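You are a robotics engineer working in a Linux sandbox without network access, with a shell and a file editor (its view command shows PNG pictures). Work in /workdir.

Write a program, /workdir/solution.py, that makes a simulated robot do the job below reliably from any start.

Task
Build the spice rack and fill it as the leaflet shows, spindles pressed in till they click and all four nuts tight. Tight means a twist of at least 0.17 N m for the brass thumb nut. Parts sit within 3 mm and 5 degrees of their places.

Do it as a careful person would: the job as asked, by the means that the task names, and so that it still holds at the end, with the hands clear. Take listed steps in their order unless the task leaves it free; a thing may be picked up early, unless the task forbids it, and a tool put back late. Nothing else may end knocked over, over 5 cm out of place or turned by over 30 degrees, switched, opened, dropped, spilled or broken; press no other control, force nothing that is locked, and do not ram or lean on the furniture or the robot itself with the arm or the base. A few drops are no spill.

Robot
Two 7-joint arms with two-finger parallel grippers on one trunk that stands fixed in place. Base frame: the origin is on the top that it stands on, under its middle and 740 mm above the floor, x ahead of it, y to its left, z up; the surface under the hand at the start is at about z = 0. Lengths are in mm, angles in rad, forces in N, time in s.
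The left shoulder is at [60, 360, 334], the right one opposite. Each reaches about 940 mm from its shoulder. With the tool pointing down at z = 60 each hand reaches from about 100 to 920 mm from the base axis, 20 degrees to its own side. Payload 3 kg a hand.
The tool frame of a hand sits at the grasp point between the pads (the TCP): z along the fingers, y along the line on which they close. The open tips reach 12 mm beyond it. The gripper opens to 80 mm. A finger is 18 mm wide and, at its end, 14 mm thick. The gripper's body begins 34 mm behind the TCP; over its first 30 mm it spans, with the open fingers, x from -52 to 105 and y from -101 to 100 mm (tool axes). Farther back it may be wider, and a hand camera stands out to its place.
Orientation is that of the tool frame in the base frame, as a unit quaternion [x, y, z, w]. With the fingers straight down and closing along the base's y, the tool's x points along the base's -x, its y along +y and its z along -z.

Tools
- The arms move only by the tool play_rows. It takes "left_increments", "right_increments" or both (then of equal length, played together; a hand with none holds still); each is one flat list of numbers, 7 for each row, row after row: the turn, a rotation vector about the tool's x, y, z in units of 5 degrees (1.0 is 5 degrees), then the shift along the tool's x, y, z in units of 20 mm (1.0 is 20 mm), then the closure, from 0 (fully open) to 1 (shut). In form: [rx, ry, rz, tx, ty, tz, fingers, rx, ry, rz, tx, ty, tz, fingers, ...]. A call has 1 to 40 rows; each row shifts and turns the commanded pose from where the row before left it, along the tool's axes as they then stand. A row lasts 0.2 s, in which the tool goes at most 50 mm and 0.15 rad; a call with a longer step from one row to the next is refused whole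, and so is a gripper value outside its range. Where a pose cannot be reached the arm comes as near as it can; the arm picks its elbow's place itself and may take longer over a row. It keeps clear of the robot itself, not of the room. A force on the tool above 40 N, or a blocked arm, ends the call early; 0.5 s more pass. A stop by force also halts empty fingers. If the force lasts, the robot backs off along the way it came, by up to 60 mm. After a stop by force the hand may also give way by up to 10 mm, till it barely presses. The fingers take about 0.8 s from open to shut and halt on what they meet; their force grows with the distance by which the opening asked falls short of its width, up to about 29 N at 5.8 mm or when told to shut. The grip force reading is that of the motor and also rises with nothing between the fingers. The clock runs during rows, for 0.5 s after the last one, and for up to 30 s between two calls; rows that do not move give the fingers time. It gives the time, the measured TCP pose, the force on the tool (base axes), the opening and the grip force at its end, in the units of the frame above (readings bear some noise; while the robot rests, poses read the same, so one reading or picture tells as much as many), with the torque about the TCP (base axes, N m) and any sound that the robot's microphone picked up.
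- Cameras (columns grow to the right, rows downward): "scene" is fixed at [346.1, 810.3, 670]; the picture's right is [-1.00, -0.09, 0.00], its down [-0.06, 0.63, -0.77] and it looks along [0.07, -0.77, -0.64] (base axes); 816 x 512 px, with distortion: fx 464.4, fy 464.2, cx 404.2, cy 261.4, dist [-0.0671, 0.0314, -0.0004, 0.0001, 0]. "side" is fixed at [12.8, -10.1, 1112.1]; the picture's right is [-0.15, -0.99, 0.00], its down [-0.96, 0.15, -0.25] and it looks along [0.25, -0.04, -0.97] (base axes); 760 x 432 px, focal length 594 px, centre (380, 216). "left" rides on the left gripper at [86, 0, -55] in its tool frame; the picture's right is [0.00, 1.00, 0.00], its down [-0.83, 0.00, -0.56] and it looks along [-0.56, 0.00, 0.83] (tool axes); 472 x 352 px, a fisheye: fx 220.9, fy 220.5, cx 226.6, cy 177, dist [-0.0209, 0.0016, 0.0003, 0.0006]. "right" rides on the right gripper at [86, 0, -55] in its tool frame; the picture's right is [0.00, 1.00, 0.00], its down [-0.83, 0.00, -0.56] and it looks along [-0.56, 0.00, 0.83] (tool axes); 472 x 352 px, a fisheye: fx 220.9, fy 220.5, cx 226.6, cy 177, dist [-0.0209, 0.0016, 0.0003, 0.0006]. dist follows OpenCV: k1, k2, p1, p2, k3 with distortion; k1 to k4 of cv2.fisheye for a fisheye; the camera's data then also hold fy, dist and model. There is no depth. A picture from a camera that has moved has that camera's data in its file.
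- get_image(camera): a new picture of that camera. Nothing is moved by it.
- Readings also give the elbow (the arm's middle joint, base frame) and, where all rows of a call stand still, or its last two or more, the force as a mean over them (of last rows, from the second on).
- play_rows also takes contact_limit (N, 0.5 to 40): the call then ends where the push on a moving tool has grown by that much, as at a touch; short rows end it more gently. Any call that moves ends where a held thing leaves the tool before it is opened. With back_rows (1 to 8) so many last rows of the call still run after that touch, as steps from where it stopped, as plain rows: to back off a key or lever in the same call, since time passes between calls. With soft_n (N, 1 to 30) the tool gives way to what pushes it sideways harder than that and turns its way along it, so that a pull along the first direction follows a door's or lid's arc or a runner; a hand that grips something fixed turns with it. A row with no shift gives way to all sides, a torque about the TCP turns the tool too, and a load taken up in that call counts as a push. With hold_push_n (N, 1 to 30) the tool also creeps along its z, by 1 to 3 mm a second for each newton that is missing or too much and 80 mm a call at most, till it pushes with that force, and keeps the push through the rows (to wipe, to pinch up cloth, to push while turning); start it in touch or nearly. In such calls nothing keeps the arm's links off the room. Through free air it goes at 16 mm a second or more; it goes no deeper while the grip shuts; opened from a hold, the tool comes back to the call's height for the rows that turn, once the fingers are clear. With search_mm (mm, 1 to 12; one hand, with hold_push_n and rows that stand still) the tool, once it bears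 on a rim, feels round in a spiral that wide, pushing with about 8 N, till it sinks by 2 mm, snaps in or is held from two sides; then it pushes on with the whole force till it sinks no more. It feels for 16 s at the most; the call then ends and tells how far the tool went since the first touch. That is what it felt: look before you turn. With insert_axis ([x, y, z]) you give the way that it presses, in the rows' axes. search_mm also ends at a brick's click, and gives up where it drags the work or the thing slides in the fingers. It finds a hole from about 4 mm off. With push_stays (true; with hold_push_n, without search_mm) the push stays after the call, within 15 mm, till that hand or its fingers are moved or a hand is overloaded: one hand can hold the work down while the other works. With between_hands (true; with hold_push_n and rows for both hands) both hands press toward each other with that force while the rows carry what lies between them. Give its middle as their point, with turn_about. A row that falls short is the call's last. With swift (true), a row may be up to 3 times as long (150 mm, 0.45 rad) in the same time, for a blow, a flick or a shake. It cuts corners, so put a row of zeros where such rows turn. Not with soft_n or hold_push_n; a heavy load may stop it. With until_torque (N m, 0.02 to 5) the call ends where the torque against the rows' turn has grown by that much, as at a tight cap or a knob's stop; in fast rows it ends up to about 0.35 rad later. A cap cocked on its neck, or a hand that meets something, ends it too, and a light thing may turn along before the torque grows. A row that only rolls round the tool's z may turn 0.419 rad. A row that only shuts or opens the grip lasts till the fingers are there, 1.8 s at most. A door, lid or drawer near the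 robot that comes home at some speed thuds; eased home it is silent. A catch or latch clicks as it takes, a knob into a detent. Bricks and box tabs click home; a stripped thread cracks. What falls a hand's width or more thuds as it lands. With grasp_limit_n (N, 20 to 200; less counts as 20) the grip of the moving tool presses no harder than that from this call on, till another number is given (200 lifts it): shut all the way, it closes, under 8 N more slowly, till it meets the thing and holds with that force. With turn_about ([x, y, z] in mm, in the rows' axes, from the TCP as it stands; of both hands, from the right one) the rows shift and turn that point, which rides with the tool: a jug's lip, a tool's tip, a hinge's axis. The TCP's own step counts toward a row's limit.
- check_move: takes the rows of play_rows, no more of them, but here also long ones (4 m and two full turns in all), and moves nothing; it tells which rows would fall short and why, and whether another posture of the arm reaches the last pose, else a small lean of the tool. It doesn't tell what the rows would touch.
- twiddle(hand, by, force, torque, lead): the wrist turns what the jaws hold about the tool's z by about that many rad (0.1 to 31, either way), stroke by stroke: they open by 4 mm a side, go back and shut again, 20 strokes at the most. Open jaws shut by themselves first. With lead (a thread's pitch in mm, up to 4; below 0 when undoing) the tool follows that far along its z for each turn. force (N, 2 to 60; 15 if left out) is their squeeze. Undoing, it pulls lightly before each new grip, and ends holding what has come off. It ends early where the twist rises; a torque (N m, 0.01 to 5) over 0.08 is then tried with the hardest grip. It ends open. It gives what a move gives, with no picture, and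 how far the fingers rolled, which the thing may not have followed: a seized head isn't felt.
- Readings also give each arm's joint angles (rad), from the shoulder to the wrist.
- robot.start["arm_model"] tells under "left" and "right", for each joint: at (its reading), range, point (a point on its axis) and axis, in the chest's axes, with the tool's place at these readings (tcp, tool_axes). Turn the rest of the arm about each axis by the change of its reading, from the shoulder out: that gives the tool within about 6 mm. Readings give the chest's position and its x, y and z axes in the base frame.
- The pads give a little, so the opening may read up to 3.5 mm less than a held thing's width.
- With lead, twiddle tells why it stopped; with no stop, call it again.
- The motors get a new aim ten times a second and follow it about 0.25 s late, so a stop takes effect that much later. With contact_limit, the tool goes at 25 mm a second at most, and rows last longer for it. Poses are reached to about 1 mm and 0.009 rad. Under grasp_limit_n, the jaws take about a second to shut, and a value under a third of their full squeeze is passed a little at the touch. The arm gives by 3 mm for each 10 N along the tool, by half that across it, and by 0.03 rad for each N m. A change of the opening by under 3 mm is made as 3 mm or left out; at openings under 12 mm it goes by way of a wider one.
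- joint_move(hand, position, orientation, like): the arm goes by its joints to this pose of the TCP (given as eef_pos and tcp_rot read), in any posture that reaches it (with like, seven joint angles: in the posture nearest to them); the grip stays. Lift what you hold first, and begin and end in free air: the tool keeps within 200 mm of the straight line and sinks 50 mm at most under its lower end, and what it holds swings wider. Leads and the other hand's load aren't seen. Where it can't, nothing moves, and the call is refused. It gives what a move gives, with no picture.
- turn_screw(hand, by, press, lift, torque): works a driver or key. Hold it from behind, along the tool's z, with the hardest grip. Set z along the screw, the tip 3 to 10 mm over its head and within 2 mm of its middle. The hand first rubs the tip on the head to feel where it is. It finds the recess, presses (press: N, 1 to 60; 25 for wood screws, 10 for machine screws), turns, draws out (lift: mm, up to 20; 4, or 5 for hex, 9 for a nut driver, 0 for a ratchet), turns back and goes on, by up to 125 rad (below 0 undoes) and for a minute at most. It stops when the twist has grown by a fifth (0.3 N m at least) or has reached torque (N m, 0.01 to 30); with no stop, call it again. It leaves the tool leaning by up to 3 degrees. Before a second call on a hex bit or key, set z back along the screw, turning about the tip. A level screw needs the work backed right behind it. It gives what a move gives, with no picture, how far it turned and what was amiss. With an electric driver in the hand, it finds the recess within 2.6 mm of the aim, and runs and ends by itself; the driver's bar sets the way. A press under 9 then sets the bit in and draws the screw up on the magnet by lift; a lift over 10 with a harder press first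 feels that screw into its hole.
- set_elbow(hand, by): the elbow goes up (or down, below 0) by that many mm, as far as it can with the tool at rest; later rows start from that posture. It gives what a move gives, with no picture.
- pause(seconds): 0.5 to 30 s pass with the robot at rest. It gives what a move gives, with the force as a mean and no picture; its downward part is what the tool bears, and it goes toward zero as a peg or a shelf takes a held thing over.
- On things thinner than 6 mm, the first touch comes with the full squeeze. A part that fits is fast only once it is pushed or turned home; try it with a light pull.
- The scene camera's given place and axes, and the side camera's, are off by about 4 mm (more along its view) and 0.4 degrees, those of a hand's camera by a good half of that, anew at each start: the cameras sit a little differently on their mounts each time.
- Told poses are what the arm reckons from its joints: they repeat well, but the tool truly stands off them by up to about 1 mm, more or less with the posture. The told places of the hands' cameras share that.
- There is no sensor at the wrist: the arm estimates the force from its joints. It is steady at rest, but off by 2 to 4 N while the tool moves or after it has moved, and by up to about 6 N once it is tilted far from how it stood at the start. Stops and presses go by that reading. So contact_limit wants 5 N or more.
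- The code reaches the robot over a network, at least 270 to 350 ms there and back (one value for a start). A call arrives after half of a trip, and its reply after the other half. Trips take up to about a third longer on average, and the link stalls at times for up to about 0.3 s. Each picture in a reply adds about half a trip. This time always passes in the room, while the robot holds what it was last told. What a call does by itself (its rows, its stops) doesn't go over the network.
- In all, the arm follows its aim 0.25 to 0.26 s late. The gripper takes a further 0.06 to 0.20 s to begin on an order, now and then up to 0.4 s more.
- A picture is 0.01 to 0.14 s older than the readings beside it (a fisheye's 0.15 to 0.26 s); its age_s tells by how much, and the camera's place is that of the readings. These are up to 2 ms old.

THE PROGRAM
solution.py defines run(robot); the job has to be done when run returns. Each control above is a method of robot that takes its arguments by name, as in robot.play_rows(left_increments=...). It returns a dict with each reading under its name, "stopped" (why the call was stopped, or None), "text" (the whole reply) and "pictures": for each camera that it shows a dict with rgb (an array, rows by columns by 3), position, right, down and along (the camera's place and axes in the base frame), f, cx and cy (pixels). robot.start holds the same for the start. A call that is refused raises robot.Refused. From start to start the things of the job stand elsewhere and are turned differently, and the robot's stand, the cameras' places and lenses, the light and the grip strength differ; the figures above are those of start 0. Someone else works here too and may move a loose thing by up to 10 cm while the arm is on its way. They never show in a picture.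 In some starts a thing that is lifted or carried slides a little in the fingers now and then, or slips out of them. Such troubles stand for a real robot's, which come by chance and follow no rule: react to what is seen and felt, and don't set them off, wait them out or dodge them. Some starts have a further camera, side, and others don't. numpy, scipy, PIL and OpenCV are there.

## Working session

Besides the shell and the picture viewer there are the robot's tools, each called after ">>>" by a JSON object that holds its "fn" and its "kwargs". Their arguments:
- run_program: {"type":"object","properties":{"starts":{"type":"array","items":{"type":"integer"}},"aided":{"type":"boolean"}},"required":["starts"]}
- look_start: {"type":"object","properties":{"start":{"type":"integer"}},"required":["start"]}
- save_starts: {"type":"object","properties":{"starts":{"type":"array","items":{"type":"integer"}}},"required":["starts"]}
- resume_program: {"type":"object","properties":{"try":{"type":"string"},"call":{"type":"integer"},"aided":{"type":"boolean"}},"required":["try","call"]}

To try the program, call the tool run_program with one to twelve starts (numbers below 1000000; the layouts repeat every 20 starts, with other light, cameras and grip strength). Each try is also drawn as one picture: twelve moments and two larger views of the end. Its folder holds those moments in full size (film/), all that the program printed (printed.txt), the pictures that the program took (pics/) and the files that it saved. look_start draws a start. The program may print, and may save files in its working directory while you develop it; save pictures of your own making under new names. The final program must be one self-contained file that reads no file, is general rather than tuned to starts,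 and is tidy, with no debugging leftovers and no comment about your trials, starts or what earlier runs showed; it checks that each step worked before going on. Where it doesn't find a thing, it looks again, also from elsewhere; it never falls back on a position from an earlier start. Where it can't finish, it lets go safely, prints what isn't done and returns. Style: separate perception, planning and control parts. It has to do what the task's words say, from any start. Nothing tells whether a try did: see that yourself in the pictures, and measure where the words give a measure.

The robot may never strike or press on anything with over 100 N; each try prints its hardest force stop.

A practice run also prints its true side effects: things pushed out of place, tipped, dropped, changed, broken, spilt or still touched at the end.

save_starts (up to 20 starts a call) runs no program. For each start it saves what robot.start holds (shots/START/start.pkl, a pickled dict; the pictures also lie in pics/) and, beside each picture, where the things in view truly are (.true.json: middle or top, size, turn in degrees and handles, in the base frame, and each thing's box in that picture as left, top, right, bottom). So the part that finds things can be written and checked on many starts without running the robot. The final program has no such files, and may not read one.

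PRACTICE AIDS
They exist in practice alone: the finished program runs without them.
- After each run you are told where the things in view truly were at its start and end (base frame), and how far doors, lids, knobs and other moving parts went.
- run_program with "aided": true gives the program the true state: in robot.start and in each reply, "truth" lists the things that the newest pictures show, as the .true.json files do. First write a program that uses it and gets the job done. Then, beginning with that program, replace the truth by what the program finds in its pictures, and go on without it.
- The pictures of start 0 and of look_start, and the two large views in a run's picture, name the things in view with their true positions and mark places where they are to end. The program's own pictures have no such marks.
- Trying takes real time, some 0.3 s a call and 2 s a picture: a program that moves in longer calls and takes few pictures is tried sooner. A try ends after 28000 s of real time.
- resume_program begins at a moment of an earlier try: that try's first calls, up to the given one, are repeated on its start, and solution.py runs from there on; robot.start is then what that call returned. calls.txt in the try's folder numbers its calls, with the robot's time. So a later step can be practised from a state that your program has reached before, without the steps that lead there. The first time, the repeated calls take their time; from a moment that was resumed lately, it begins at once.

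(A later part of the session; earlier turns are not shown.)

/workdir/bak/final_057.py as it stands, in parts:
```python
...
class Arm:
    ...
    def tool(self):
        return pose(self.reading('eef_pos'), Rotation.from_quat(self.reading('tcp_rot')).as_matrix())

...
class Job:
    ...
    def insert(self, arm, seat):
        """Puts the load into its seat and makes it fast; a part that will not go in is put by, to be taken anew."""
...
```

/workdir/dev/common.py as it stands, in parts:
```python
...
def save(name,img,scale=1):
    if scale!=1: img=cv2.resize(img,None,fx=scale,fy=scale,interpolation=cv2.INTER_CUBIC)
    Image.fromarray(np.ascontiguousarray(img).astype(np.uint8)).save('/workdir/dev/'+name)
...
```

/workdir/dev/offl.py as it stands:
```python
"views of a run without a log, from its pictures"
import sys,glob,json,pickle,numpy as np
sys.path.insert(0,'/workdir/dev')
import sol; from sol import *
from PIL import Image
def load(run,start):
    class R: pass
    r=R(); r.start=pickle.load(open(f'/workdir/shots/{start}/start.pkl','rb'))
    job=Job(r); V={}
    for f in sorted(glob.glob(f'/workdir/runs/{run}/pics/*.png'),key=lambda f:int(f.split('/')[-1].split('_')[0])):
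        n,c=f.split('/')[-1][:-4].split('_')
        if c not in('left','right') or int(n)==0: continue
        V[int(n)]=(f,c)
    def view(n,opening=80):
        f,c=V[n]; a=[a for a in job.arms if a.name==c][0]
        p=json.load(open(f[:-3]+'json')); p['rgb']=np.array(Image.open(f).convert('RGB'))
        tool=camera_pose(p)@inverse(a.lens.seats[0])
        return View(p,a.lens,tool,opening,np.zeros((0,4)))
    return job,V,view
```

>>> {"fn": "run_program", "kwargs": {"starts": [246,250,251,252,253,254,255,256,257,258,259,260], "aided": false}}

```text
start 246: the program ran to its end; ended at 1001 s after 433 calls; force stops 0; side effects: none; picture: runs/058_start246/film.png
truly, at the start (base frame, mm): rack shelf board middle [351.0, 148.0, 45.0], turned 98.0 degrees; end board middle [202.0, 270.0, 25.0], turned 106.0 degrees; end board middle [112.0, 62.0, 25.0], turned -44.0 degrees; bored rail middle [305.0, 568.0, 5.0], turned 4.0 degrees; grooved rail middle [95.0, 490.0, 5.0], turned 178.0 degrees; back board middle [406.0, -135.0, 46.0], turned 22.0 degrees; paprika jar middle [156.0, -236.0, 46.0], turned -146.0 degrees; turmeric jar middle [440.0, 426.0, 46.0], turned 176.0 degrees; oregano jar middle [479.0, -257.0, 46.0], turned -76.0 degrees; pepper jar middle [70.0, -135.0, 46.0], turned -69.0 degrees; gallery spindle middle [342.0, -109.0, 40.0], turned -68.0 degrees; gallery spindle middle [389.0, -91.0, 40.0], turned -68.0 degrees; gallery spindle middle [435.0, -72.0, 40.0], turned -68.0 degrees; brass thumb nut middle [160.0, 416.0, 9.0], turned 154.0 degrees; brass thumb nut middle [136.0, 546.0, 9.0], turned -29.0 degrees; brass thumb nut middle [452.0, 236.0, 9.0], turned -140.0 degrees
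truly, at the end (base frame, mm): rack shelf board middle [394.0, 103.0, 45.0], turned 97.0 degrees; end board middle [377.0, 229.0, 43.0], turned 97.0 degrees; end board middle [410.0, -22.0, 43.0], turned -83.0 degrees; bored rail middle [431.0, 108.0, 73.0], turned -83.0 degrees; grooved rail middle [356.0, 99.0, 73.0], turned 97.0 degrees; back board middle [356.0, 99.0, 42.0], turned -83.0 degrees; paprika jar middle [156.0, -236.0, 46.0], turned -146.0 degrees; turmeric jar middle [440.0, 426.0, 46.0], turned 176.0 degrees; oregano jar middle [479.0, -257.0, 46.0], turned -76.0 degrees; pepper jar middle [70.0, -135.0, 46.0], turned -69.0 degrees; gallery spindle middle [424.0, 164.0, 42.0], turned -54.0 degrees; gallery spindle middle [431.0, 108.0, 42.0], turned -51.0 degrees; gallery spindle middle [438.0, 53.0, 42.0], turned -48.0 degrees; brass thumb nut middle [160.0, 416.0, 9.0], turned 154.0 degrees; brass thumb nut middle [136.0, 546.0, 9.0], turned -29.0 degrees; brass thumb nut middle [123.0, -13.0, 9.0], turned 156.0 degrees
Stopped early: not found: nut.
Not done: nut, nut, nut, nut, red jar, yellow jar, green jar, black jar

start 250: the program ran to its end; ended at 1756 s after 529 calls; force stops 0; side effects: none; picture: runs/058_start250/film.png
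truly, at the start (base frame, mm): rack shelf board middle [244.0, -202.0, 45.0], turned 169.0 degrees; end board middle [339.0, -61.0, 25.0], turned -95.0 degrees; end board middle [401.0, -347.0, 25.0], turned 92.0 degrees; bored rail middle [492.0, 29.0, 5.0], turned -92.0 degrees; grooved rail middle [394.0, 120.0, 5.0], turned 81.0 degrees; back board middle [408.0, -490.0, 46.0], turned 0.0 degrees; paprika jar middle [344.0, -657.0, 46.0], turned 138.0 degrees; turmeric jar middle [361.0, 337.0, 46.0], turned -4.0 degrees; oregano jar middle [198.0, -405.0, 46.0], turned 152.0 degrees; pepper jar middle [184.0, -547.0, 46.0], turned 105.0 degrees; gallery spindle middle [358.0, -442.0, 40.0], turned -90.0 degrees; gallery spindle middle [408.0, -442.0, 40.0], turned -90.0 degrees; gallery spindle middle [458.0, -442.0, 40.0], turned -90.0 degrees; brass thumb nut middle [162.0, -7.0, 9.0], turned 60.0 degrees; brass thumb nut middle [219.0, 1.0, 9.0], turned -15.0 degrees; brass thumb nut middle [220.0, 90.0, 9.0], turned -18.0 degrees
truly, at the end (base frame, mm): rack shelf board middle [311.0, -182.0, 45.0], turned 143.0 degrees; end board middle [412.0, -259.0, 43.0], turned 143.0 degrees; end board middle [210.0, -105.0, 43.0], turned -37.0 degrees; bored rail middle [334.0, -152.0, 73.0], turned -37.0 degrees; grooved rail middle [288.0, -212.0, 73.0], turned -37.0 degrees; back board middle [288.0, -213.0, 42.0], turned -37.0 degrees; paprika jar middle [379.0, -233.0, 56.0], turned 101.0 degrees; turmeric jar middle [334.0, -199.0, 56.0], turned 125.0 degrees; oregano jar middle [289.0, -165.0, 56.0], turned 70.0 degrees; pepper jar middle [245.0, -131.0, 56.0], turned -97.0 degrees; gallery spindle middle [290.0, -118.0, 42.0], turned -37.0 degrees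; gallery spindle middle [334.0, -152.0, 42.0], turned -52.0 degrees; gallery spindle middle [379.0, -186.0, 42.0], turned -52.0 degrees; brass thumb nut middle [233.0, -75.0, 86.0], turned 32.0 degrees; brass thumb nut middle [187.0, -136.0, 86.0], turned -49.0 degrees; brass thumb nut middle [390.0, -289.0, 86.0], turned -126.0 degrees
The rack is built and filled.

start 251: the program ran to its end; ended at 1958 s after 603 calls; force stops 0; side effects: none; picture: runs/058_start251/film.png
truly, at the start (base frame, mm): rack shelf board middle [187.0, 107.0, 45.0], turned -6.0 degrees; end board middle [226.0, 303.0, 25.0], turned 103.0 degrees; end board middle [374.0, -78.0, 25.0], turned 112.0 degrees; bored rail middle [475.0, 397.0, 5.0], turned 3.0 degrees; grooved rail middle [345.0, 503.0, 5.0], turned -23.0 degrees; back board middle [358.0, -224.0, 46.0], turned -12.0 degrees; paprika jar middle [221.0, -19.0, 46.0], turned 47.0 degrees; turmeric jar middle [327.0, 298.0, 46.0], turned -154.0 degrees; oregano jar middle [193.0, -337.0, 46.0], turned -147.0 degrees; pepper jar middle [197.0, -218.0, 46.0], turned -155.0 degrees; gallery spindle middle [319.0, -167.0, 40.0], turned -102.0 degrees; gallery spindle middle [368.0, -177.0, 40.0], turned -102.0 degrees; gallery spindle middle [417.0, -187.0, 40.0], turned -102.0 degrees; brass thumb nut middle [194.0, 364.0, 9.0], turned -47.0 degrees; brass thumb nut middle [522.0, 456.0, 9.0], turned -61.0 degrees; brass thumb nut middle [281.0, 377.0, 9.0], turned 173.0 degrees
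truly, at the end (base frame, mm): rack shelf board middle [269.0, 74.0, 45.0], turned -46.0 degrees; end board middle [181.0, 164.0, 43.0], turned 134.0 degrees; end board middle [358.0, -16.0, 43.0], turned 134.0 degrees; bored rail middle [242.0, 47.0, 73.0], turned -46.0 degrees; grooved rail middle [296.0, 100.0, 73.0], turned -46.0 degrees; back board middle [296.0, 101.0, 42.0], turned -46.0 degrees; paprika jar middle [211.0, 135.0, 56.0], turned 76.0 degrees; turmeric jar middle [249.0, 95.0, 56.0], turned -125.0 degrees; oregano jar middle [288.0, 54.0, 56.0], turned -133.0 degrees; pepper jar middle [328.0, 15.0, 56.0], turned 174.0 degrees; gallery spindle middle [281.0, 7.0, 42.0], turned -60.0 degrees; gallery spindle middle [242.0, 47.0, 42.0], turned -1.0 degrees; gallery spindle middle [203.0, 87.0, 42.0], turned 29.0 degrees; brass thumb nut middle [331.0, -43.0, 86.0], turned -81.0 degrees; brass thumb nut middle [153.0, 138.0, 86.0], turned -55.0 degrees; brass thumb nut middle [385.0, 10.0, 86.0], turned 43.0 degrees
The rack is built and filled.

start 252: the program ran to its end; ended at 1918 s after 626 calls; force stops 0; side effects: none; picture: runs/058_start252/film.png
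truly, at the start (base frame, mm): rack shelf board middle [288.0, 40.0, 45.0], turned -90.0 degrees; end board middle [285.0, 238.0, 25.0], turned -117.0 degrees; end board middle [420.0, -11.0, 25.0], turned -97.0 degrees; bored rail middle [340.0, 399.0, 5.0], turned -2.0 degrees; grooved rail middle [337.0, 510.0, 5.0], turned -17.0 degrees; back board middle [379.0, -265.0, 46.0], turned 33.0 degrees; paprika jar middle [211.0, -249.0, 46.0], turned -89.0 degrees; turmeric jar middle [121.0, 91.0, 46.0], turned -156.0 degrees; oregano jar middle [193.0, -418.0, 46.0], turned -134.0 degrees; pepper jar middle [433.0, 103.0, 46.0], turned -3.0 degrees; gallery spindle middle [311.0, -252.0, 40.0], turned -57.0 degrees; gallery spindle middle [353.0, -225.0, 40.0], turned -57.0 degrees; gallery spindle middle [395.0, -197.0, 40.0], turned -57.0 degrees; brass thumb nut middle [395.0, 180.0, 9.0], turned -48.0 degrees; brass thumb nut middle [78.0, 229.0, 9.0], turned -154.0 degrees; brass thumb nut middle [281.0, 344.0, 9.0], turned 15.0 degrees
truly, at the end (base frame, mm): rack shelf board middle [292.0, 40.0, 45.0], turned -93.0 degrees; end board middle [286.0, -87.0, 43.0], turned 87.0 degrees; end board middle [298.0, 167.0, 43.0], turned 87.0 degrees; bored rail middle [254.0, 42.0, 73.0], turned -93.0 degrees; grooved rail middle [330.0, 38.0, 73.0], turned -93.0 degrees; back board middle [330.0, 39.0, 42.0], turned 87.0 degrees; paprika jar middle [297.0, 125.0, 56.0], turned -137.0 degrees; turmeric jar middle [294.0, 68.0, 56.0], turned -129.0 degrees; oregano jar middle [291.0, 13.0, 56.0], turned 163.0 degrees; pepper jar middle [288.0, -44.0, 56.0], turned -110.0 degrees; gallery spindle middle [254.0, 42.0, 42.0], turned -48.0 degrees; gallery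 spindle middle [252.0, -14.0, 42.0], turned 14.0 degrees; gallery spindle middle [257.0, 98.0, 42.0], turned -51.0 degrees; brass thumb nut middle [324.0, -89.0, 86.0], turned 27.0 degrees; brass thumb nut middle [336.0, 165.0, 86.0], turned -70.0 degrees; brass thumb nut middle [261.0, 169.0, 86.0], turned -30.0 degrees
The rack is built and filled.

start 253: the program ran to its end; ended at 1784 s after 531 calls; force stops 0; side effects: none; picture: runs/058_start253/film.png
truly, at the start (base frame, mm): rack shelf board middle [310.0, -141.0, 45.0], turned 162.0 degrees; end board middle [345.0, 13.0, 25.0], turned -159.0 degrees; end board middle [193.0, -333.0, 25.0], turned -17.0 degrees; bored rail middle [275.0, 210.0, 5.0], turned -4.0 degrees; grooved rail middle [418.0, 317.0, 5.0], turned -166.0 degrees; back board middle [452.0, -464.0, 46.0], turned 12.0 degrees; paprika jar middle [222.0, -640.0, 46.0], turned -38.0 degrees; turmeric jar middle [473.0, 41.0, 46.0], turned -22.0 degrees; oregano jar middle [228.0, -431.0, 46.0], turned -14.0 degrees; pepper jar middle [376.0, -322.0, 46.0], turned 114.0 degrees; gallery spindle middle [393.0, -427.0, 40.0], turned -78.0 degrees; gallery spindle middle [442.0, -417.0, 40.0], turned -78.0 degrees; gallery spindle middle [491.0, -407.0, 40.0], turned -78.0 degrees; brass thumb nut middle [270.0, 131.0, 9.0], turned -102.0 degrees; brass thumb nut middle [289.0, 73.0, 9.0], turned 81.0 degrees; brass thumb nut middle [202.0, 106.0, 9.0], turned -59.0 degrees
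truly, at the end (base frame, mm): rack shelf board middle [359.0, -142.0, 45.0], turned 156.0 degrees; end board middle [243.0, -91.0, 43.0], turned 156.0 degrees; end board middle [475.0, -194.0, 43.0], turned -24.0 degrees; bored rail middle [375.0, -108.0, 73.0], turned -24.0 degrees; grooved rail middle [344.0, -177.0, 73.0], turned 156.0 degrees; back board middle [344.0, -177.0, 42.0], turned 156.0 degrees; paprika jar middle [436.0, -177.0, 56.0], turned 88.0 degrees; turmeric jar middle [385.0, -154.0, 56.0], turned -1.0 degrees; oregano jar middle [334.0, -131.0, 56.0], turned -98.0 degrees; pepper jar middle [283.0, -109.0, 56.0], turned 105.0 degrees; gallery spindle middle [324.0, -85.0, 42.0], turned -7.0 degrees; gallery spindle middle [375.0, -107.0, 42.0], turned 8.0 degrees; gallery spindle middle [426.0, -130.0, 42.0], turned -39.0 degrees; brass thumb nut middle [491.0, -159.0, 86.0], turned -93.0 degrees; brass thumb nut middle [228.0, -125.0, 86.0], turned -34.0 degrees; brass thumb nut middle [460.0, -229.0, 86.0], turned -84.0 degrees
The rack is built and filled.

start 254: the program ran to its end; ended at 2694 s after 962 calls; force stops 1, the hardest at 40 N; side effects: none; picture: runs/058_start254/film.png
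truly, at the start (base frame, mm): rack shelf board middle [287.0, 133.0, 45.0], turned -88.0 degrees; end board middle [224.0, 382.0, 25.0], turned 151.0 degrees; end board middle [95.0, -144.0, 25.0], turned -111.0 degrees; bored rail middle [461.0, 465.0, 5.0], turned 8.0 degrees; grooved rail middle [201.0, 576.0, 5.0], turned -173.0 degrees; back board middle [415.0, -176.0, 46.0], turned -5.0 degrees; paprika jar middle [320.0, -268.0, 46.0], turned -124.0 degrees; turmeric jar middle [381.0, 93.0, 46.0], turned -168.0 degrees; oregano jar middle [184.0, -275.0, 46.0], turned 50.0 degrees; pepper jar middle [120.0, 112.0, 46.0], turned -1.0 degrees; gallery spindle middle [370.0, -123.0, 40.0], turned -95.0 degrees; gallery spindle middle [419.0, -128.0, 40.0], turned -95.0 degrees; gallery spindle middle [469.0, -133.0, 40.0], turned -95.0 degrees; brass thumb nut middle [326.0, 397.0, 9.0], turned 79.0 degrees; brass thumb nut middle [174.0, 70.0, 9.0], turned -130.0 degrees; brass thumb nut middle [430.0, 260.0, 9.0], turned 17.0 degrees
truly, at the end (base frame, mm): rack shelf board middle [283.0, 57.0, 45.0], turned -90.0 degrees; end board middle [282.0, 185.0, 43.0], turned -90.0 degrees; end board middle [285.0, -69.0, 43.0], turned -90.0 degrees; bored rail middle [246.0, 57.0, 73.0], turned -90.0 degrees; grooved rail middle [321.0, 58.0, 73.0], turned 90.0 degrees; back board middle [321.0, 58.0, 42.0], turned -90.0 degrees; paprika jar middle [283.0, 141.0, 56.0], turned -63.0 degrees; turmeric jar middle [284.0, 85.0, 56.0], turned -78.0 degrees; oregano jar middle [283.0, 30.0, 56.0], turned 5.0 degrees; pepper jar middle [284.0, -26.0, 56.0], turned -91.0 degrees; gallery spindle middle [246.0, 1.0, 42.0], turned -150.0 degrees; gallery spindle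 middle [245.0, 57.0, 42.0], turned 2.0 degrees; gallery spindle middle [245.0, 113.0, 42.0], turned -60.0 degrees; brass thumb nut middle [320.0, 185.0, 86.0], turned 156.0 degrees; brass thumb nut middle [322.0, -69.0, 86.0], turned -70.0 degrees; brass thumb nut middle [244.0, 184.0, 86.0], turned -42.0 degrees
The rack is built and filled.

start 255: the program ran to its end; ended at 1600 s after 482 calls; force stops 0; side effects: none; picture: runs/058_start255/film.png
truly, at the start (base frame, mm): rack shelf board middle [314.0, 48.0, 45.0], turned -85.0 degrees; end board middle [168.0, 78.0, 25.0], turned -126.0 degrees; end board middle [415.0, -437.0, 25.0], turned 33.0 degrees; bored rail middle [314.0, 359.0, 5.0], turned 1.0 degrees; grooved rail middle [355.0, 424.0, 5.0], turned -170.0 degrees; back board middle [274.0, -297.0, 46.0], turned -21.0 degrees; paprika jar middle [472.0, -56.0, 46.0], turned 31.0 degrees; turmeric jar middle [467.0, 37.0, 46.0], turned -3.0 degrees; oregano jar middle [149.0, -43.0, 46.0], turned 149.0 degrees; pepper jar middle [286.0, -437.0, 46.0], turned 171.0 degrees; gallery spindle middle [244.0, -234.0, 40.0], turned -111.0 degrees; gallery spindle middle [291.0, -252.0, 40.0], turned -111.0 degrees; gallery spindle middle [338.0, -270.0, 40.0], turned -111.0 degrees; brass thumb nut middle [331.0, 285.0, 9.0], turned -131.0 degrees; brass thumb nut middle [475.0, 312.0, 9.0], turned -37.0 degrees; brass thumb nut middle [399.0, 305.0, 9.0], turned 170.0 degrees
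truly, at the end (base frame, mm): rack shelf board middle [315.0, 46.0, 45.0], turned -88.0 degrees; end board middle [310.0, 173.0, 43.0], turned -88.0 degrees; end board middle [319.0, -81.0, 43.0], turned 92.0 degrees; bored rail middle [277.0, 44.0, 73.0], turned 92.0 degrees; grooved rail middle [353.0, 47.0, 73.0], turned 92.0 degrees; back board middle [353.0, 47.0, 42.0], turned 92.0 degrees; paprika jar middle [312.0, 130.0, 56.0], turned 63.0 degrees; turmeric jar middle [314.0, 74.0, 56.0], turned 28.0 degrees; oregano jar middle [316.0, 17.0, 56.0], turned 151.0 degrees; pepper jar middle [318.0, -39.0, 56.0], turned 8.0 degrees; gallery spindle middle [277.0, 44.0, 42.0], turned -116.0 degrees; gallery spindle middle [279.0, -12.0, 42.0], turned -148.0 degrees; gallery spindle middle [275.0, 100.0, 42.0], turned 77.0 degrees; brass thumb nut middle [358.0, -80.0, 86.0], turned -40.0 degrees; brass thumb nut middle [282.0, -83.0, 86.0], turned 176.0 degrees; brass thumb nut middle [273.0, 171.0, 86.0], turned 177.0 degrees
The rack is built and filled.

start 256: the program ran to its end; ended at 1904 s after 598 calls; force stops 0; side effects: none; picture: runs/058_start256/film.png
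truly, at the start (base frame, mm): rack shelf board middle [189.0, -192.0, 45.0], turned 163.0 degrees; end board middle [325.0, 95.0, 25.0], turned 104.0 degrees; end board middle [359.0, -327.0, 25.0], turned 76.0 degrees; bored rail middle [446.0, 154.0, 5.0], turned -2.0 degrees; grooved rail middle [280.0, 271.0, 5.0], turned -148.0 degrees; back board middle [377.0, -499.0, 46.0], turned -24.0 degrees; paprika jar middle [283.0, -600.0, 46.0], turned -57.0 degrees; turmeric jar middle [458.0, -242.0, 46.0], turned -64.0 degrees; oregano jar middle [214.0, -490.0, 46.0], turned -4.0 degrees; pepper jar middle [393.0, -98.0, 46.0], turned 110.0 degrees; gallery spindle middle [350.0, -435.0, 40.0], turned -114.0 degrees; gallery spindle middle [396.0, -455.0, 40.0], turned -114.0 degrees; gallery spindle middle [442.0, -475.0, 40.0], turned -114.0 degrees; brass thumb nut middle [468.0, -101.0, 9.0], turned 81.0 degrees; brass thumb nut middle [276.0, -17.0, 9.0], turned 4.0 degrees; brass thumb nut middle [210.0, -67.0, 9.0], turned 175.0 degrees
truly, at the end (base frame, mm): rack shelf board middle [360.0, -103.0, 45.0], turned 85.0 degrees; end board middle [370.0, 23.0, 43.0], turned 85.0 degrees; end board middle [349.0, -229.0, 43.0], turned 85.0 degrees; bored rail middle [397.0, -106.0, 73.0], turned -95.0 degrees; grooved rail middle [322.0, -100.0, 73.0], turned -95.0 degrees; back board middle [322.0, -100.0, 42.0], turned -95.0 degrees; paprika jar middle [353.0, -187.0, 56.0], turned -2.0 degrees; turmeric jar middle [357.0, -131.0, 56.0], turned -114.0 degrees; oregano jar middle [362.0, -75.0, 56.0], turned 113.0 degrees; pepper jar middle [367.0, -19.0, 56.0], turned 105.0 degrees; gallery spindle middle [402.0, -50.0, 42.0], turned -64.0 degrees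; gallery spindle middle [398.0, -106.0, 42.0], turned -64.0 degrees; gallery spindle middle [393.0, -162.0, 42.0], turned -80.0 degrees; brass thumb nut middle [408.0, 21.0, 86.0], turned 63.0 degrees; brass thumb nut middle [311.0, -226.0, 86.0], turned 80.0 degrees; brass thumb nut middle [387.0, -232.0, 86.0], turned -84.0 degrees
The rack is built and filled.

start 257: the program ran to its end; ended at 2829 s after 937 calls; force stops 0; side effects: none; picture: runs/058_start257/film.png
truly, at the start (base frame, mm): rack shelf board middle [364.0, -205.0, 45.0], turned 19.0 degrees; end board middle [190.0, 137.0, 25.0], turned 162.0 degrees; end board middle [344.0, -344.0, 25.0], turned -79.0 degrees; bored rail middle [421.0, 97.0, 5.0], turned -176.0 degrees; grooved rail middle [415.0, 237.0, 5.0], turned -3.0 degrees; back board middle [354.0, -504.0, 46.0], turned 5.0 degrees; paprika jar middle [99.0, -182.0, 46.0], turned 18.0 degrees; turmeric jar middle [282.0, -37.0, 46.0], turned 14.0 degrees; oregano jar middle [352.0, -619.0, 46.0], turned 164.0 degrees; pepper jar middle [448.0, -374.0, 46.0], turned 28.0 degrees; gallery spindle middle [300.0, -460.0, 40.0], turned -85.0 degrees; gallery spindle middle [350.0, -456.0, 40.0], turned -85.0 degrees; gallery spindle middle [400.0, -452.0, 40.0], turned -85.0 degrees; brass thumb nut middle [157.0, -13.0, 9.0], turned 47.0 degrees; brass thumb nut middle [395.0, 331.0, 9.0], turned 135.0 degrees; brass thumb nut middle [449.0, -3.0, 9.0], turned -101.0 degrees
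truly, at the end (base frame, mm): rack shelf board middle [290.0, -105.0, 45.0], turned 93.0 degrees; end board middle [297.0, -232.0, 43.0], turned 93.0 degrees; end board middle [284.0, 21.0, 43.0], turned -87.0 degrees; bored rail middle [329.0, -103.0, 73.0], turned 93.0 degrees; grooved rail middle [190.0, -167.0, 18.0], turned -17.0 degrees; back board middle [200.0, -122.0, 5.0], turned 99.0 degrees; paprika jar middle [460.0, 99.0, 46.0], turned -115.0 degrees; turmeric jar middle [321.0, 160.0, 46.0], turned 29.0 degrees; oregano jar middle [352.0, -619.0, 46.0], turned 164.0 degrees; pepper jar middle [448.0, -374.0, 46.0], turned 28.0 degrees; gallery spindle middle [326.0, -47.0, 42.0], turned 109.0 degrees; gallery spindle middle [328.0, -103.0, 42.0], turned -57.0 degrees; gallery spindle middle [331.0, -159.0, 42.0], turned -57.0 degrees; brass thumb nut middle [322.0, 24.0, 86.0], turned 127.0 degrees; brass thumb nut middle [246.0, 20.0, 86.0], turned 17.0 degrees; brass thumb nut middle [259.0, -234.0, 86.0], turned 128.0 degrees
Stopped early: the red jar did not go in.
Not done: red jar, yellow jar, green jar, black jar

start 258: the program ran to its end; ended at 1813 s after 558 calls; force stops 0; side effects: none; picture: runs/058_start258/film.png
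truly, at the start (base frame, mm): rack shelf board middle [243.0, 167.0, 45.0], turned 93.0 degrees; end board middle [353.0, 388.0, 25.0], turned 142.0 degrees; end board middle [122.0, -214.0, 25.0], turned -71.0 degrees; bored rail middle [229.0, 563.0, 5.0], turned -3.0 degrees; grooved rail middle [367.0, 494.0, 5.0], turned 0.0 degrees; back board middle [297.0, -168.0, 46.0], turned -37.0 degrees; paprika jar middle [248.0, -309.0, 46.0], turned -113.0 degrees; turmeric jar middle [359.0, 240.0, 46.0], turned 12.0 degrees; oregano jar middle [349.0, 2.0, 46.0], turned 106.0 degrees; pepper jar middle [81.0, -89.0, 46.0], turned 65.0 degrees; gallery spindle middle [286.0, -100.0, 40.0], turned -127.0 degrees; gallery spindle middle [326.0, -130.0, 40.0], turned -127.0 degrees; gallery spindle middle [366.0, -160.0, 40.0], turned -127.0 degrees; brass thumb nut middle [232.0, 629.0, 9.0], turned 95.0 degrees; brass thumb nut middle [106.0, 81.0, 9.0], turned 142.0 degrees; brass thumb nut middle [352.0, 83.0, 9.0], turned -83.0 degrees
truly, at the end (base frame, mm): rack shelf board middle [456.0, -346.0, 45.0], turned 162.0 degrees; end board middle [335.0, -307.0, 43.0], turned 163.0 degrees; end board middle [577.0, -384.0, 43.0], turned 163.0 degrees; bored rail middle [468.0, -309.0, 73.0], turned 163.0 degrees; grooved rail middle [445.0, -382.0, 73.0], turned 163.0 degrees; back board middle [445.0, -382.0, 42.0], turned 163.0 degrees; paprika jar middle [537.0, -371.0, 56.0], turned -55.0 degrees; turmeric jar middle [484.0, -354.0, 56.0], turned -96.0 degrees; oregano jar middle [430.0, -337.0, 56.0], turned 59.0 degrees; pepper jar middle [377.0, -321.0, 56.0], turned -118.0 degrees; gallery spindle middle [414.0, -293.0, 42.0], turned -124.0 degrees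; gallery spindle middle [468.0, -309.0, 42.0], turned -122.0 degrees; gallery spindle middle [521.0, -326.0, 42.0], turned -123.0 degrees; brass thumb nut middle [324.0, -344.0, 86.0], turned -28.0 degrees; brass thumb nut middle [589.0, -348.0, 86.0], turned 75.0 degrees; brass thumb nut middle [347.0, -271.0, 86.0], turned -161.0 degrees
The rack is built and filled.

start 259: the program ran to its end; ended at 1801 s after 552 calls; force stops 1, the hardest at 40 N; side effects: none; picture: runs/058_start259/film.png
truly, at the start (base frame, mm): rack shelf board middle [324.0, 129.0, 45.0], turned -88.0 degrees; end board middle [211.0, 104.0, 25.0], turned 172.0 degrees; end board middle [466.0, 70.0, 25.0], turned 122.0 degrees; bored rail middle [367.0, 443.0, 5.0], turned -173.0 degrees; grooved rail middle [383.0, 625.0, 5.0], turned 178.0 degrees; back board middle [387.0, -190.0, 46.0], turned 0.0 degrees; paprika jar middle [191.0, -145.0, 46.0], turned -81.0 degrees; turmeric jar middle [463.0, 264.0, 46.0], turned -116.0 degrees; oregano jar middle [226.0, -280.0, 46.0], turned 126.0 degrees; pepper jar middle [505.0, -10.0, 46.0], turned -66.0 degrees; gallery spindle middle [337.0, -143.0, 40.0], turned -90.0 degrees; gallery spindle middle [387.0, -142.0, 40.0], turned -90.0 degrees; gallery spindle middle [437.0, -142.0, 40.0], turned -90.0 degrees; brass thumb nut middle [341.0, 518.0, 9.0], turned -64.0 degrees; brass thumb nut middle [143.0, 431.0, 9.0], turned 129.0 degrees; brass thumb nut middle [406.0, 328.0, 9.0], turned 113.0 degrees
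truly, at the end (base frame, mm): rack shelf board middle [327.0, 127.0, 45.0], turned -93.0 degrees; end board middle [319.0, 1.0, 43.0], turned 87.0 degrees; end board middle [335.0, 254.0, 43.0], turned -93.0 degrees; bored rail middle [289.0, 130.0, 73.0], turned 87.0 degrees; grooved rail middle [365.0, 125.0, 73.0], turned 87.0 degrees; back board middle [365.0, 125.0, 42.0], turned -93.0 degrees; paprika jar middle [332.0, 211.0, 56.0], turned -24.0 degrees; turmeric jar middle [328.0, 155.0, 56.0], turned -60.0 degrees; oregano jar middle [326.0, 99.0, 56.0], turned 167.0 degrees; pepper jar middle [322.0, 43.0, 56.0], turned -85.0 degrees; gallery spindle middle [286.0, 74.0, 42.0], turned -141.0 degrees; gallery spindle middle [289.0, 130.0, 42.0], turned -108.0 degrees; gallery spindle middle [292.0, 186.0, 42.0], turned -63.0 degrees; brass thumb nut middle [281.0, 3.0, 86.0], turned 83.0 degrees; brass thumb nut middle [357.0, -2.0, 86.0], turned 20.0 degrees; brass thumb nut middle [297.0, 256.0, 86.0], turned 96.0 degrees
The rack is built and filled.

start 260: the program ran to its end; ended at 1939 s after 589 calls; force stops 0; side effects: none; picture: runs/058_start260/film.png
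truly, at the start (base frame, mm): rack shelf board middle [252.0, -32.0, 45.0], turned -9.0 degrees; end board middle [244.0, 220.0, 25.0], turned 98.0 degrees; end board middle [356.0, -181.0, 25.0], turned -16.0 degrees; bored rail middle [462.0, 412.0, 5.0], turned -168.0 degrees; grooved rail middle [365.0, 300.0, 5.0], turned 14.0 degrees; back board middle [288.0, -383.0, 46.0], turned 14.0 degrees; paprika jar middle [472.0, -438.0, 46.0], turned -28.0 degrees; turmeric jar middle [189.0, 154.0, 46.0], turned 121.0 degrees; oregano jar middle [385.0, -507.0, 46.0], turned 46.0 degrees; pepper jar middle [412.0, -283.0, 46.0], turned -167.0 degrees; gallery spindle middle [228.0, -348.0, 40.0], turned -76.0 degrees; gallery spindle middle [277.0, -336.0, 40.0], turned -76.0 degrees; gallery spindle middle [326.0, -325.0, 40.0], turned -76.0 degrees; brass thumb nut middle [365.0, 78.0, 9.0], turned 70.0 degrees; brass thumb nut middle [433.0, 57.0, 9.0], turned -80.0 degrees; brass thumb nut middle [195.0, 93.0, 9.0], turned 92.0 degrees
truly, at the end (base frame, mm): rack shelf board middle [264.0, -32.0, 45.0], turned -104.0 degrees; end board middle [233.0, -156.0, 43.0], turned 76.0 degrees; end board middle [294.0, 91.0, 43.0], turned 76.0 degrees; bored rail middle [227.0, -23.0, 73.0], turned -104.0 degrees; grooved rail middle [301.0, -41.0, 73.0], turned -104.0 degrees; back board middle [301.0, -41.0, 42.0], turned 76.0 degrees; paprika jar middle [284.0, 49.0, 56.0], turned 93.0 degrees; turmeric jar middle [271.0, -5.0, 56.0], turned 108.0 degrees; oregano jar middle [257.0, -60.0, 56.0], turned 122.0 degrees; pepper jar middle [244.0, -114.0, 56.0], turned -165.0 degrees; gallery spindle middle [214.0, -78.0, 42.0], turned -149.0 degrees; gallery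 spindle middle [227.0, -23.0, 42.0], turned -119.0 degrees; gallery spindle middle [240.0, 31.0, 42.0], turned -89.0 degrees; brass thumb nut middle [331.0, 82.0, 86.0], turned -7.0 degrees; brass thumb nut middle [197.0, -147.0, 86.0], turned -170.0 degrees; brass thumb nut middle [271.0, -165.0, 86.0], turned -113.0 degrees
The rack is built and filled.
```

View /workdir/runs/058_start246/film.png

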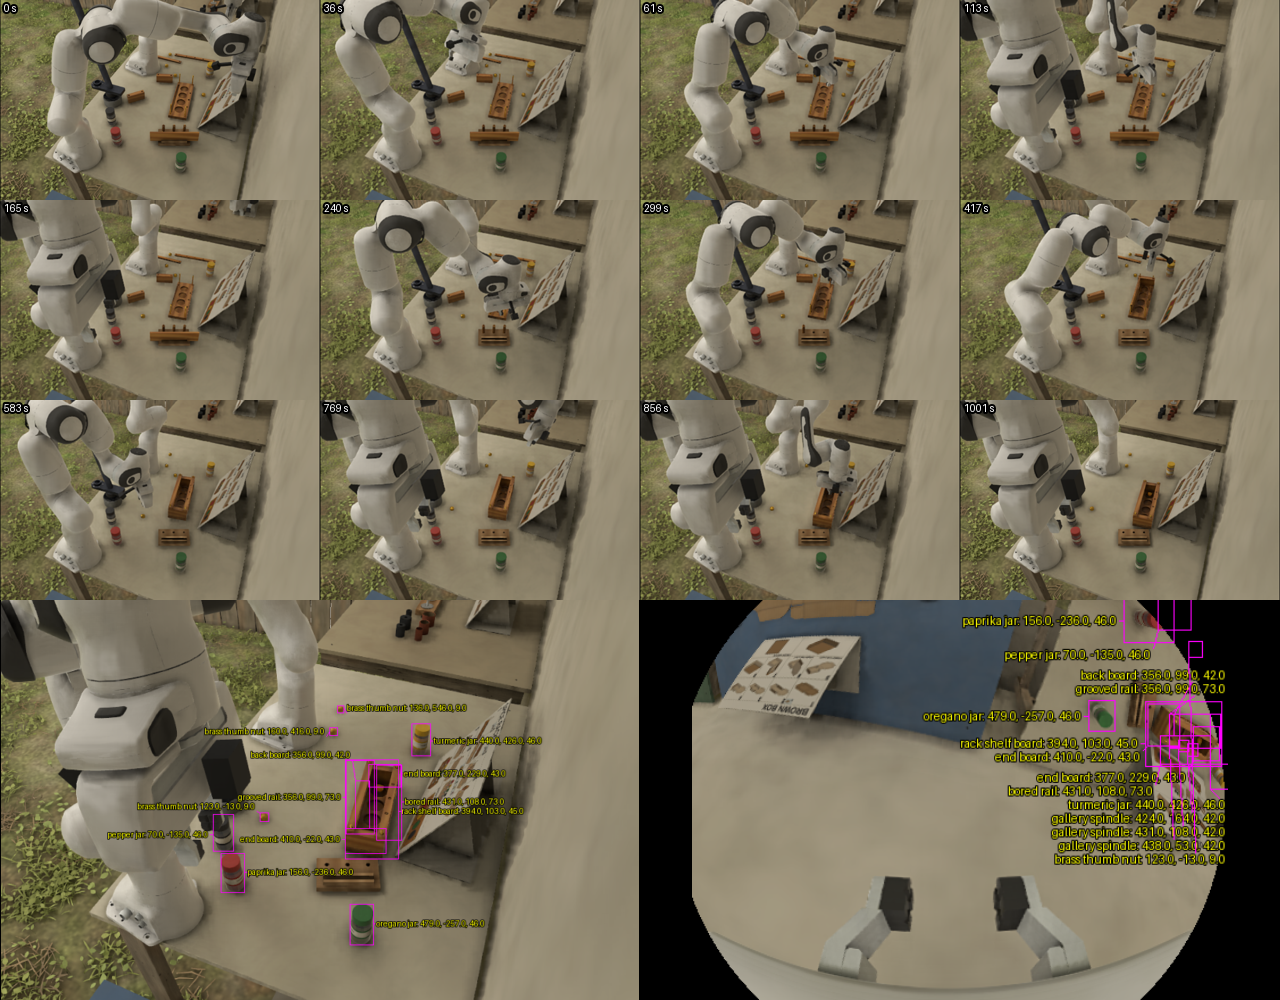

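View /workdir/runs/058_start257/film.png

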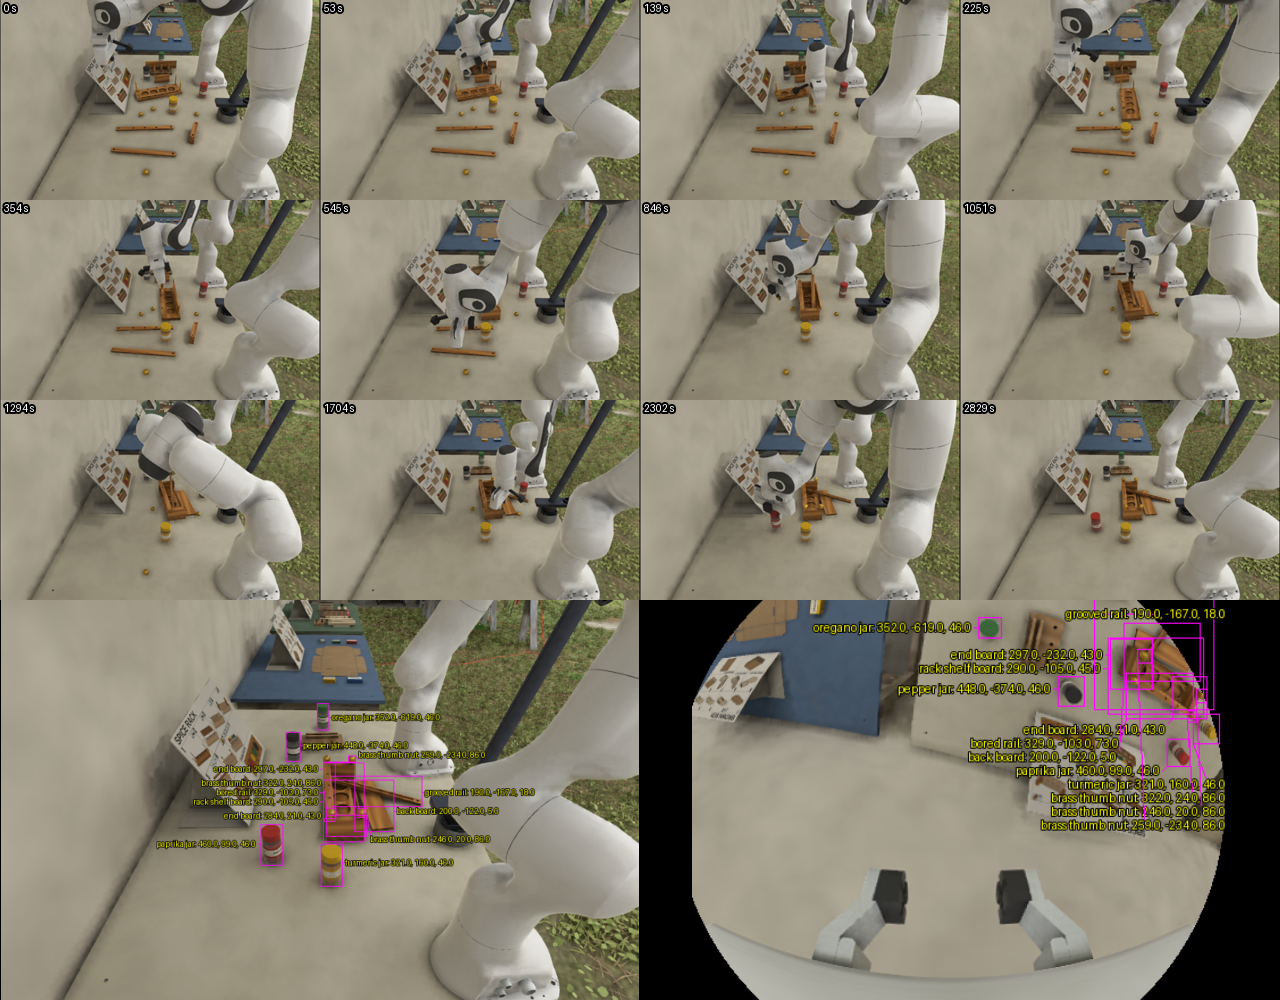

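>>> {"fn": "save_starts", "kwargs": {"starts": [257]}}

```text
shots/257: start.pkl, pics/000_scene.true.json, pics/000_right.true.json, pics/000_left.true.json, pics/000_side.true.json
```

```bash
cd /workdir; cat > /tmp/b1.py <<'EOF'
import sys; sys.path.insert(0,'/workdir/dev')
from offl import *
job,V,view=load(sys.argv[1],int(sys.argv[1][-3:]))
out=[]
for n in V:
    v=view(n)
    if v.tool[2,3]>320: 
        if abs(v.tool[1,3]-12)<3: out.append(f'[SURVEY {n}]')
        continue
    out.append(f'{n}{V[n][1][0]}({v.tool[0,3]:.0f},{v.tool[1,3]:.0f},{v.tool[2,3]:.0f})')
print(' '.join(out))
EOF
OMP_NUM_THREADS=1 python3 /tmp/b1.py 058_start246;  OMP_NUM_THREADS=1 python3 /tmp/b1.py 058_start257
```

```text
[SURVEY 9] 44r(349,147,160) 46r(348,147,160) 49r(349,148,160) 51r(349,148,160) 59l(351,147,159) 62l(352,147,159) 64l(351,148,159) 67l(351,148,159) 71l(452,235,122) 74l(452,236,121) 84l(200,-40,123) 87l(200,-41,123) 102r(431,-125,158) 105r(431,-126,158) 114r(317,112,158) 118r(316,112,157) 130r(435,-73,163) 132r(434,-73,162) 142r(395,96,161) 145r(395,95,161) 155r(389,-92,163) 158r(388,-91,162) 167r(391,150,161) 170r(390,150,161) 181r(342,-111,162) 183r(342,-110,162) 191r(381,206,161) 194r(381,207,162) 205r(217,273,212) 209r(216,273,152) 217r(350,274,152) 221r(350,274,152) 233r(122,72,152) 235r(123,72,151) 245r(386,23,152) 248r(386,23,152) 261l(180,486,124) 263l(180,486,124) 274l(326,56,184) 277l(327,57,124) 288l(305,569,121) 290l(305,569,121) 299l(390,152,121) 302l(391,151,122) 316r(199,-40,122) 318r(199,-40,122) 326r(201,-42,121) 328r(201,-42,122) 333r(246,341,181) 336r(246,340,122) [SURVEY 351] 381l(285,326,124) 383l(284,326,124) 390l(389,151,122) 393l(390,150,121) 404l(287,325,124) 406l(286,325,125) 414l(342,227,127) [SURVEY 421]
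[SURVEY 6] 36r(364,-204,178) 39r(364,-204,178) 41r(364,-204,178) 44r(364,-203,178) 53l(365,-205,160) 56l(365,-205,160) 58l(364,-205,160) 61l(365,-205,159) 74r(282,-37,193) 76r(283,-37,193) 85r(320,159,193) 89r(320,160,193) 107l(366,-204,132) 109l(366,-205,132) 119l(299,-100,133) 122l(300,-100,133) 136r(383,-501,159) 139r(382,-501,158) 148r(261,-75,158) 151r(261,-75,158) 162r(400,-452,162) 165r(401,-451,162) 174r(342,-156,162) 177r(343,-155,162) 187r(350,-456,162) 189r(351,-455,162) 199r(339,-101,162) 202r(340,-100,162) 220l(300,-460,162) 223l(300,-460,163) 232l(336,-46,162) 235l(336,-46,161) 246l(345,-344,152) 249l(345,-345,152) 257l(293,24,152) 260l(293,24,153) 274r(192,135,153) 276r(191,136,152) 284r(313,-232,152) 288r(313,-231,153) 299l(416,237,121) 302l(416,238,121) 310l(266,-106,121) 313l(266,-106,121) 324l(479,220,121) 328l(479,220,121) 336l(480,220,121) 338l(480,220,121) 340l(428,233,122) 342l(428,232,121) 351l(268,-107,122) 354l(268,-107,121) 365l(481,220,122) 368l(481,220,122) 376l(480,220,121) 379l(480,220,121) 388l(269,-108,122) 391l(269,-108,122) 405l(420,97,121) 407l(420,97,121) 416l(347,-97,121) 419l(346,-98,122) 429l(449,-2,122) 431l(449,-2,122) 440l(280,-230,128) 443l(280,-231,128) 453l(459,80,123) 457l(460,80,122) 465l(460,80,122) 467l(460,80,122) 475l(281,-229,128) 478l(281,-230,128) 489l(440,79,122) 492l(440,80,122) 501l(440,80,122) 503l(440,81,121) 511l(284,-231,128) 514l(283,-231,128) 525l(440,80,122) 528l(440,80,122) 536l(440,80,122) 538l(440,80,121) 547l(285,-230,127) 550l(285,-230,127) 560l(440,81,122) 563l(440,80,122) 572l(440,80,122) 574l(440,80,121) 582l(286,-234,127) 585l(287,-235,127) 596l(440,80,121) 599l(440,80,122) 607l(440,80,121) 609l(440,80,121) 618l(283,-240,128) 622l(283,-240,128) 646r(396,332,122) 648r(396,332,122) 655r(227,10,128) 658r(227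,10,128) 676r(158,-13,183) 678r(157,-13,122) 688l(143,-16,182) 690l(143,-16,121) 698l(319,16,128) 701l(318,15,128) 722l(390,-49,122) 724l(390,-49,121) 732l(342,-237,128) 735l(341,-237,127) 755l(100,-182,193) 764l(294,-192,193) 767l(293,-193,193) 776l(460,100,194) 779l(461,100,193) 790l(460,100,192) 792l(460,99,193) 801l(296,-189,193) 804l(296,-189,193) 814l(460,101,194) 817l(460,100,193) 825l(460,100,192) 827l(460,100,193) 835l(296,-189,194) 838l(296,-189,193) 849l(459,100,193) 852l(460,100,193) 860l(460,100,193) 862l(460,100,192) 871l(295,-189,192) 874l(295,-189,193) 884l(460,100,193) 887l(460,100,193) 895l(460,100,193) 897l(460,100,192) 906l(296,-189,193) 909l(297,-190,193) 919l(460,100,193) 922l(460,100,193) 930l(460,100,193) 932l(460,100,192) 940l(295,-190,193) 943l(295,-190,193) 954l(460,100,192) 957l(460,100,193) 965l(460,100,193) 967l(460,100,192) 977l(295,-189,193) 980l(296,-189,192) 991l(460,100,193) 994l(461,100,193)
```

```bash
cd /workdir; cat > /tmp/m.py <<'EOF'
import sys,glob,json,numpy as np
from PIL import Image,ImageDraw
run,out=sys.argv[1:3]; ns=sys.argv[3:]
W=Image.new('RGB',(472*4,352*((len(ns)+3)//4)))
for i,n in enumerate(ns):
    f=glob.glob(f'/workdir/runs/{run}/pics/{int(n):03d}_*.png')[0]
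    im=Image.open(f).convert('RGB'); ImageDraw.Draw(im).text((4,4),f.split('/')[-1],fill=(255,255,0))
    W.paste(im,(472*(i%4),352*(i//4)))
W.save(f'/workdir/dev/{out}.png')
EOF
python3 /tmp/m.py 058_start257 o 257 284 310 313 351 388 416 419 440 443 475 511; python3 /tmp/m.py 058_start246 o2 316 318 326 328 333 336 381 383 390 404 406 414
```

```text
(no output)
```

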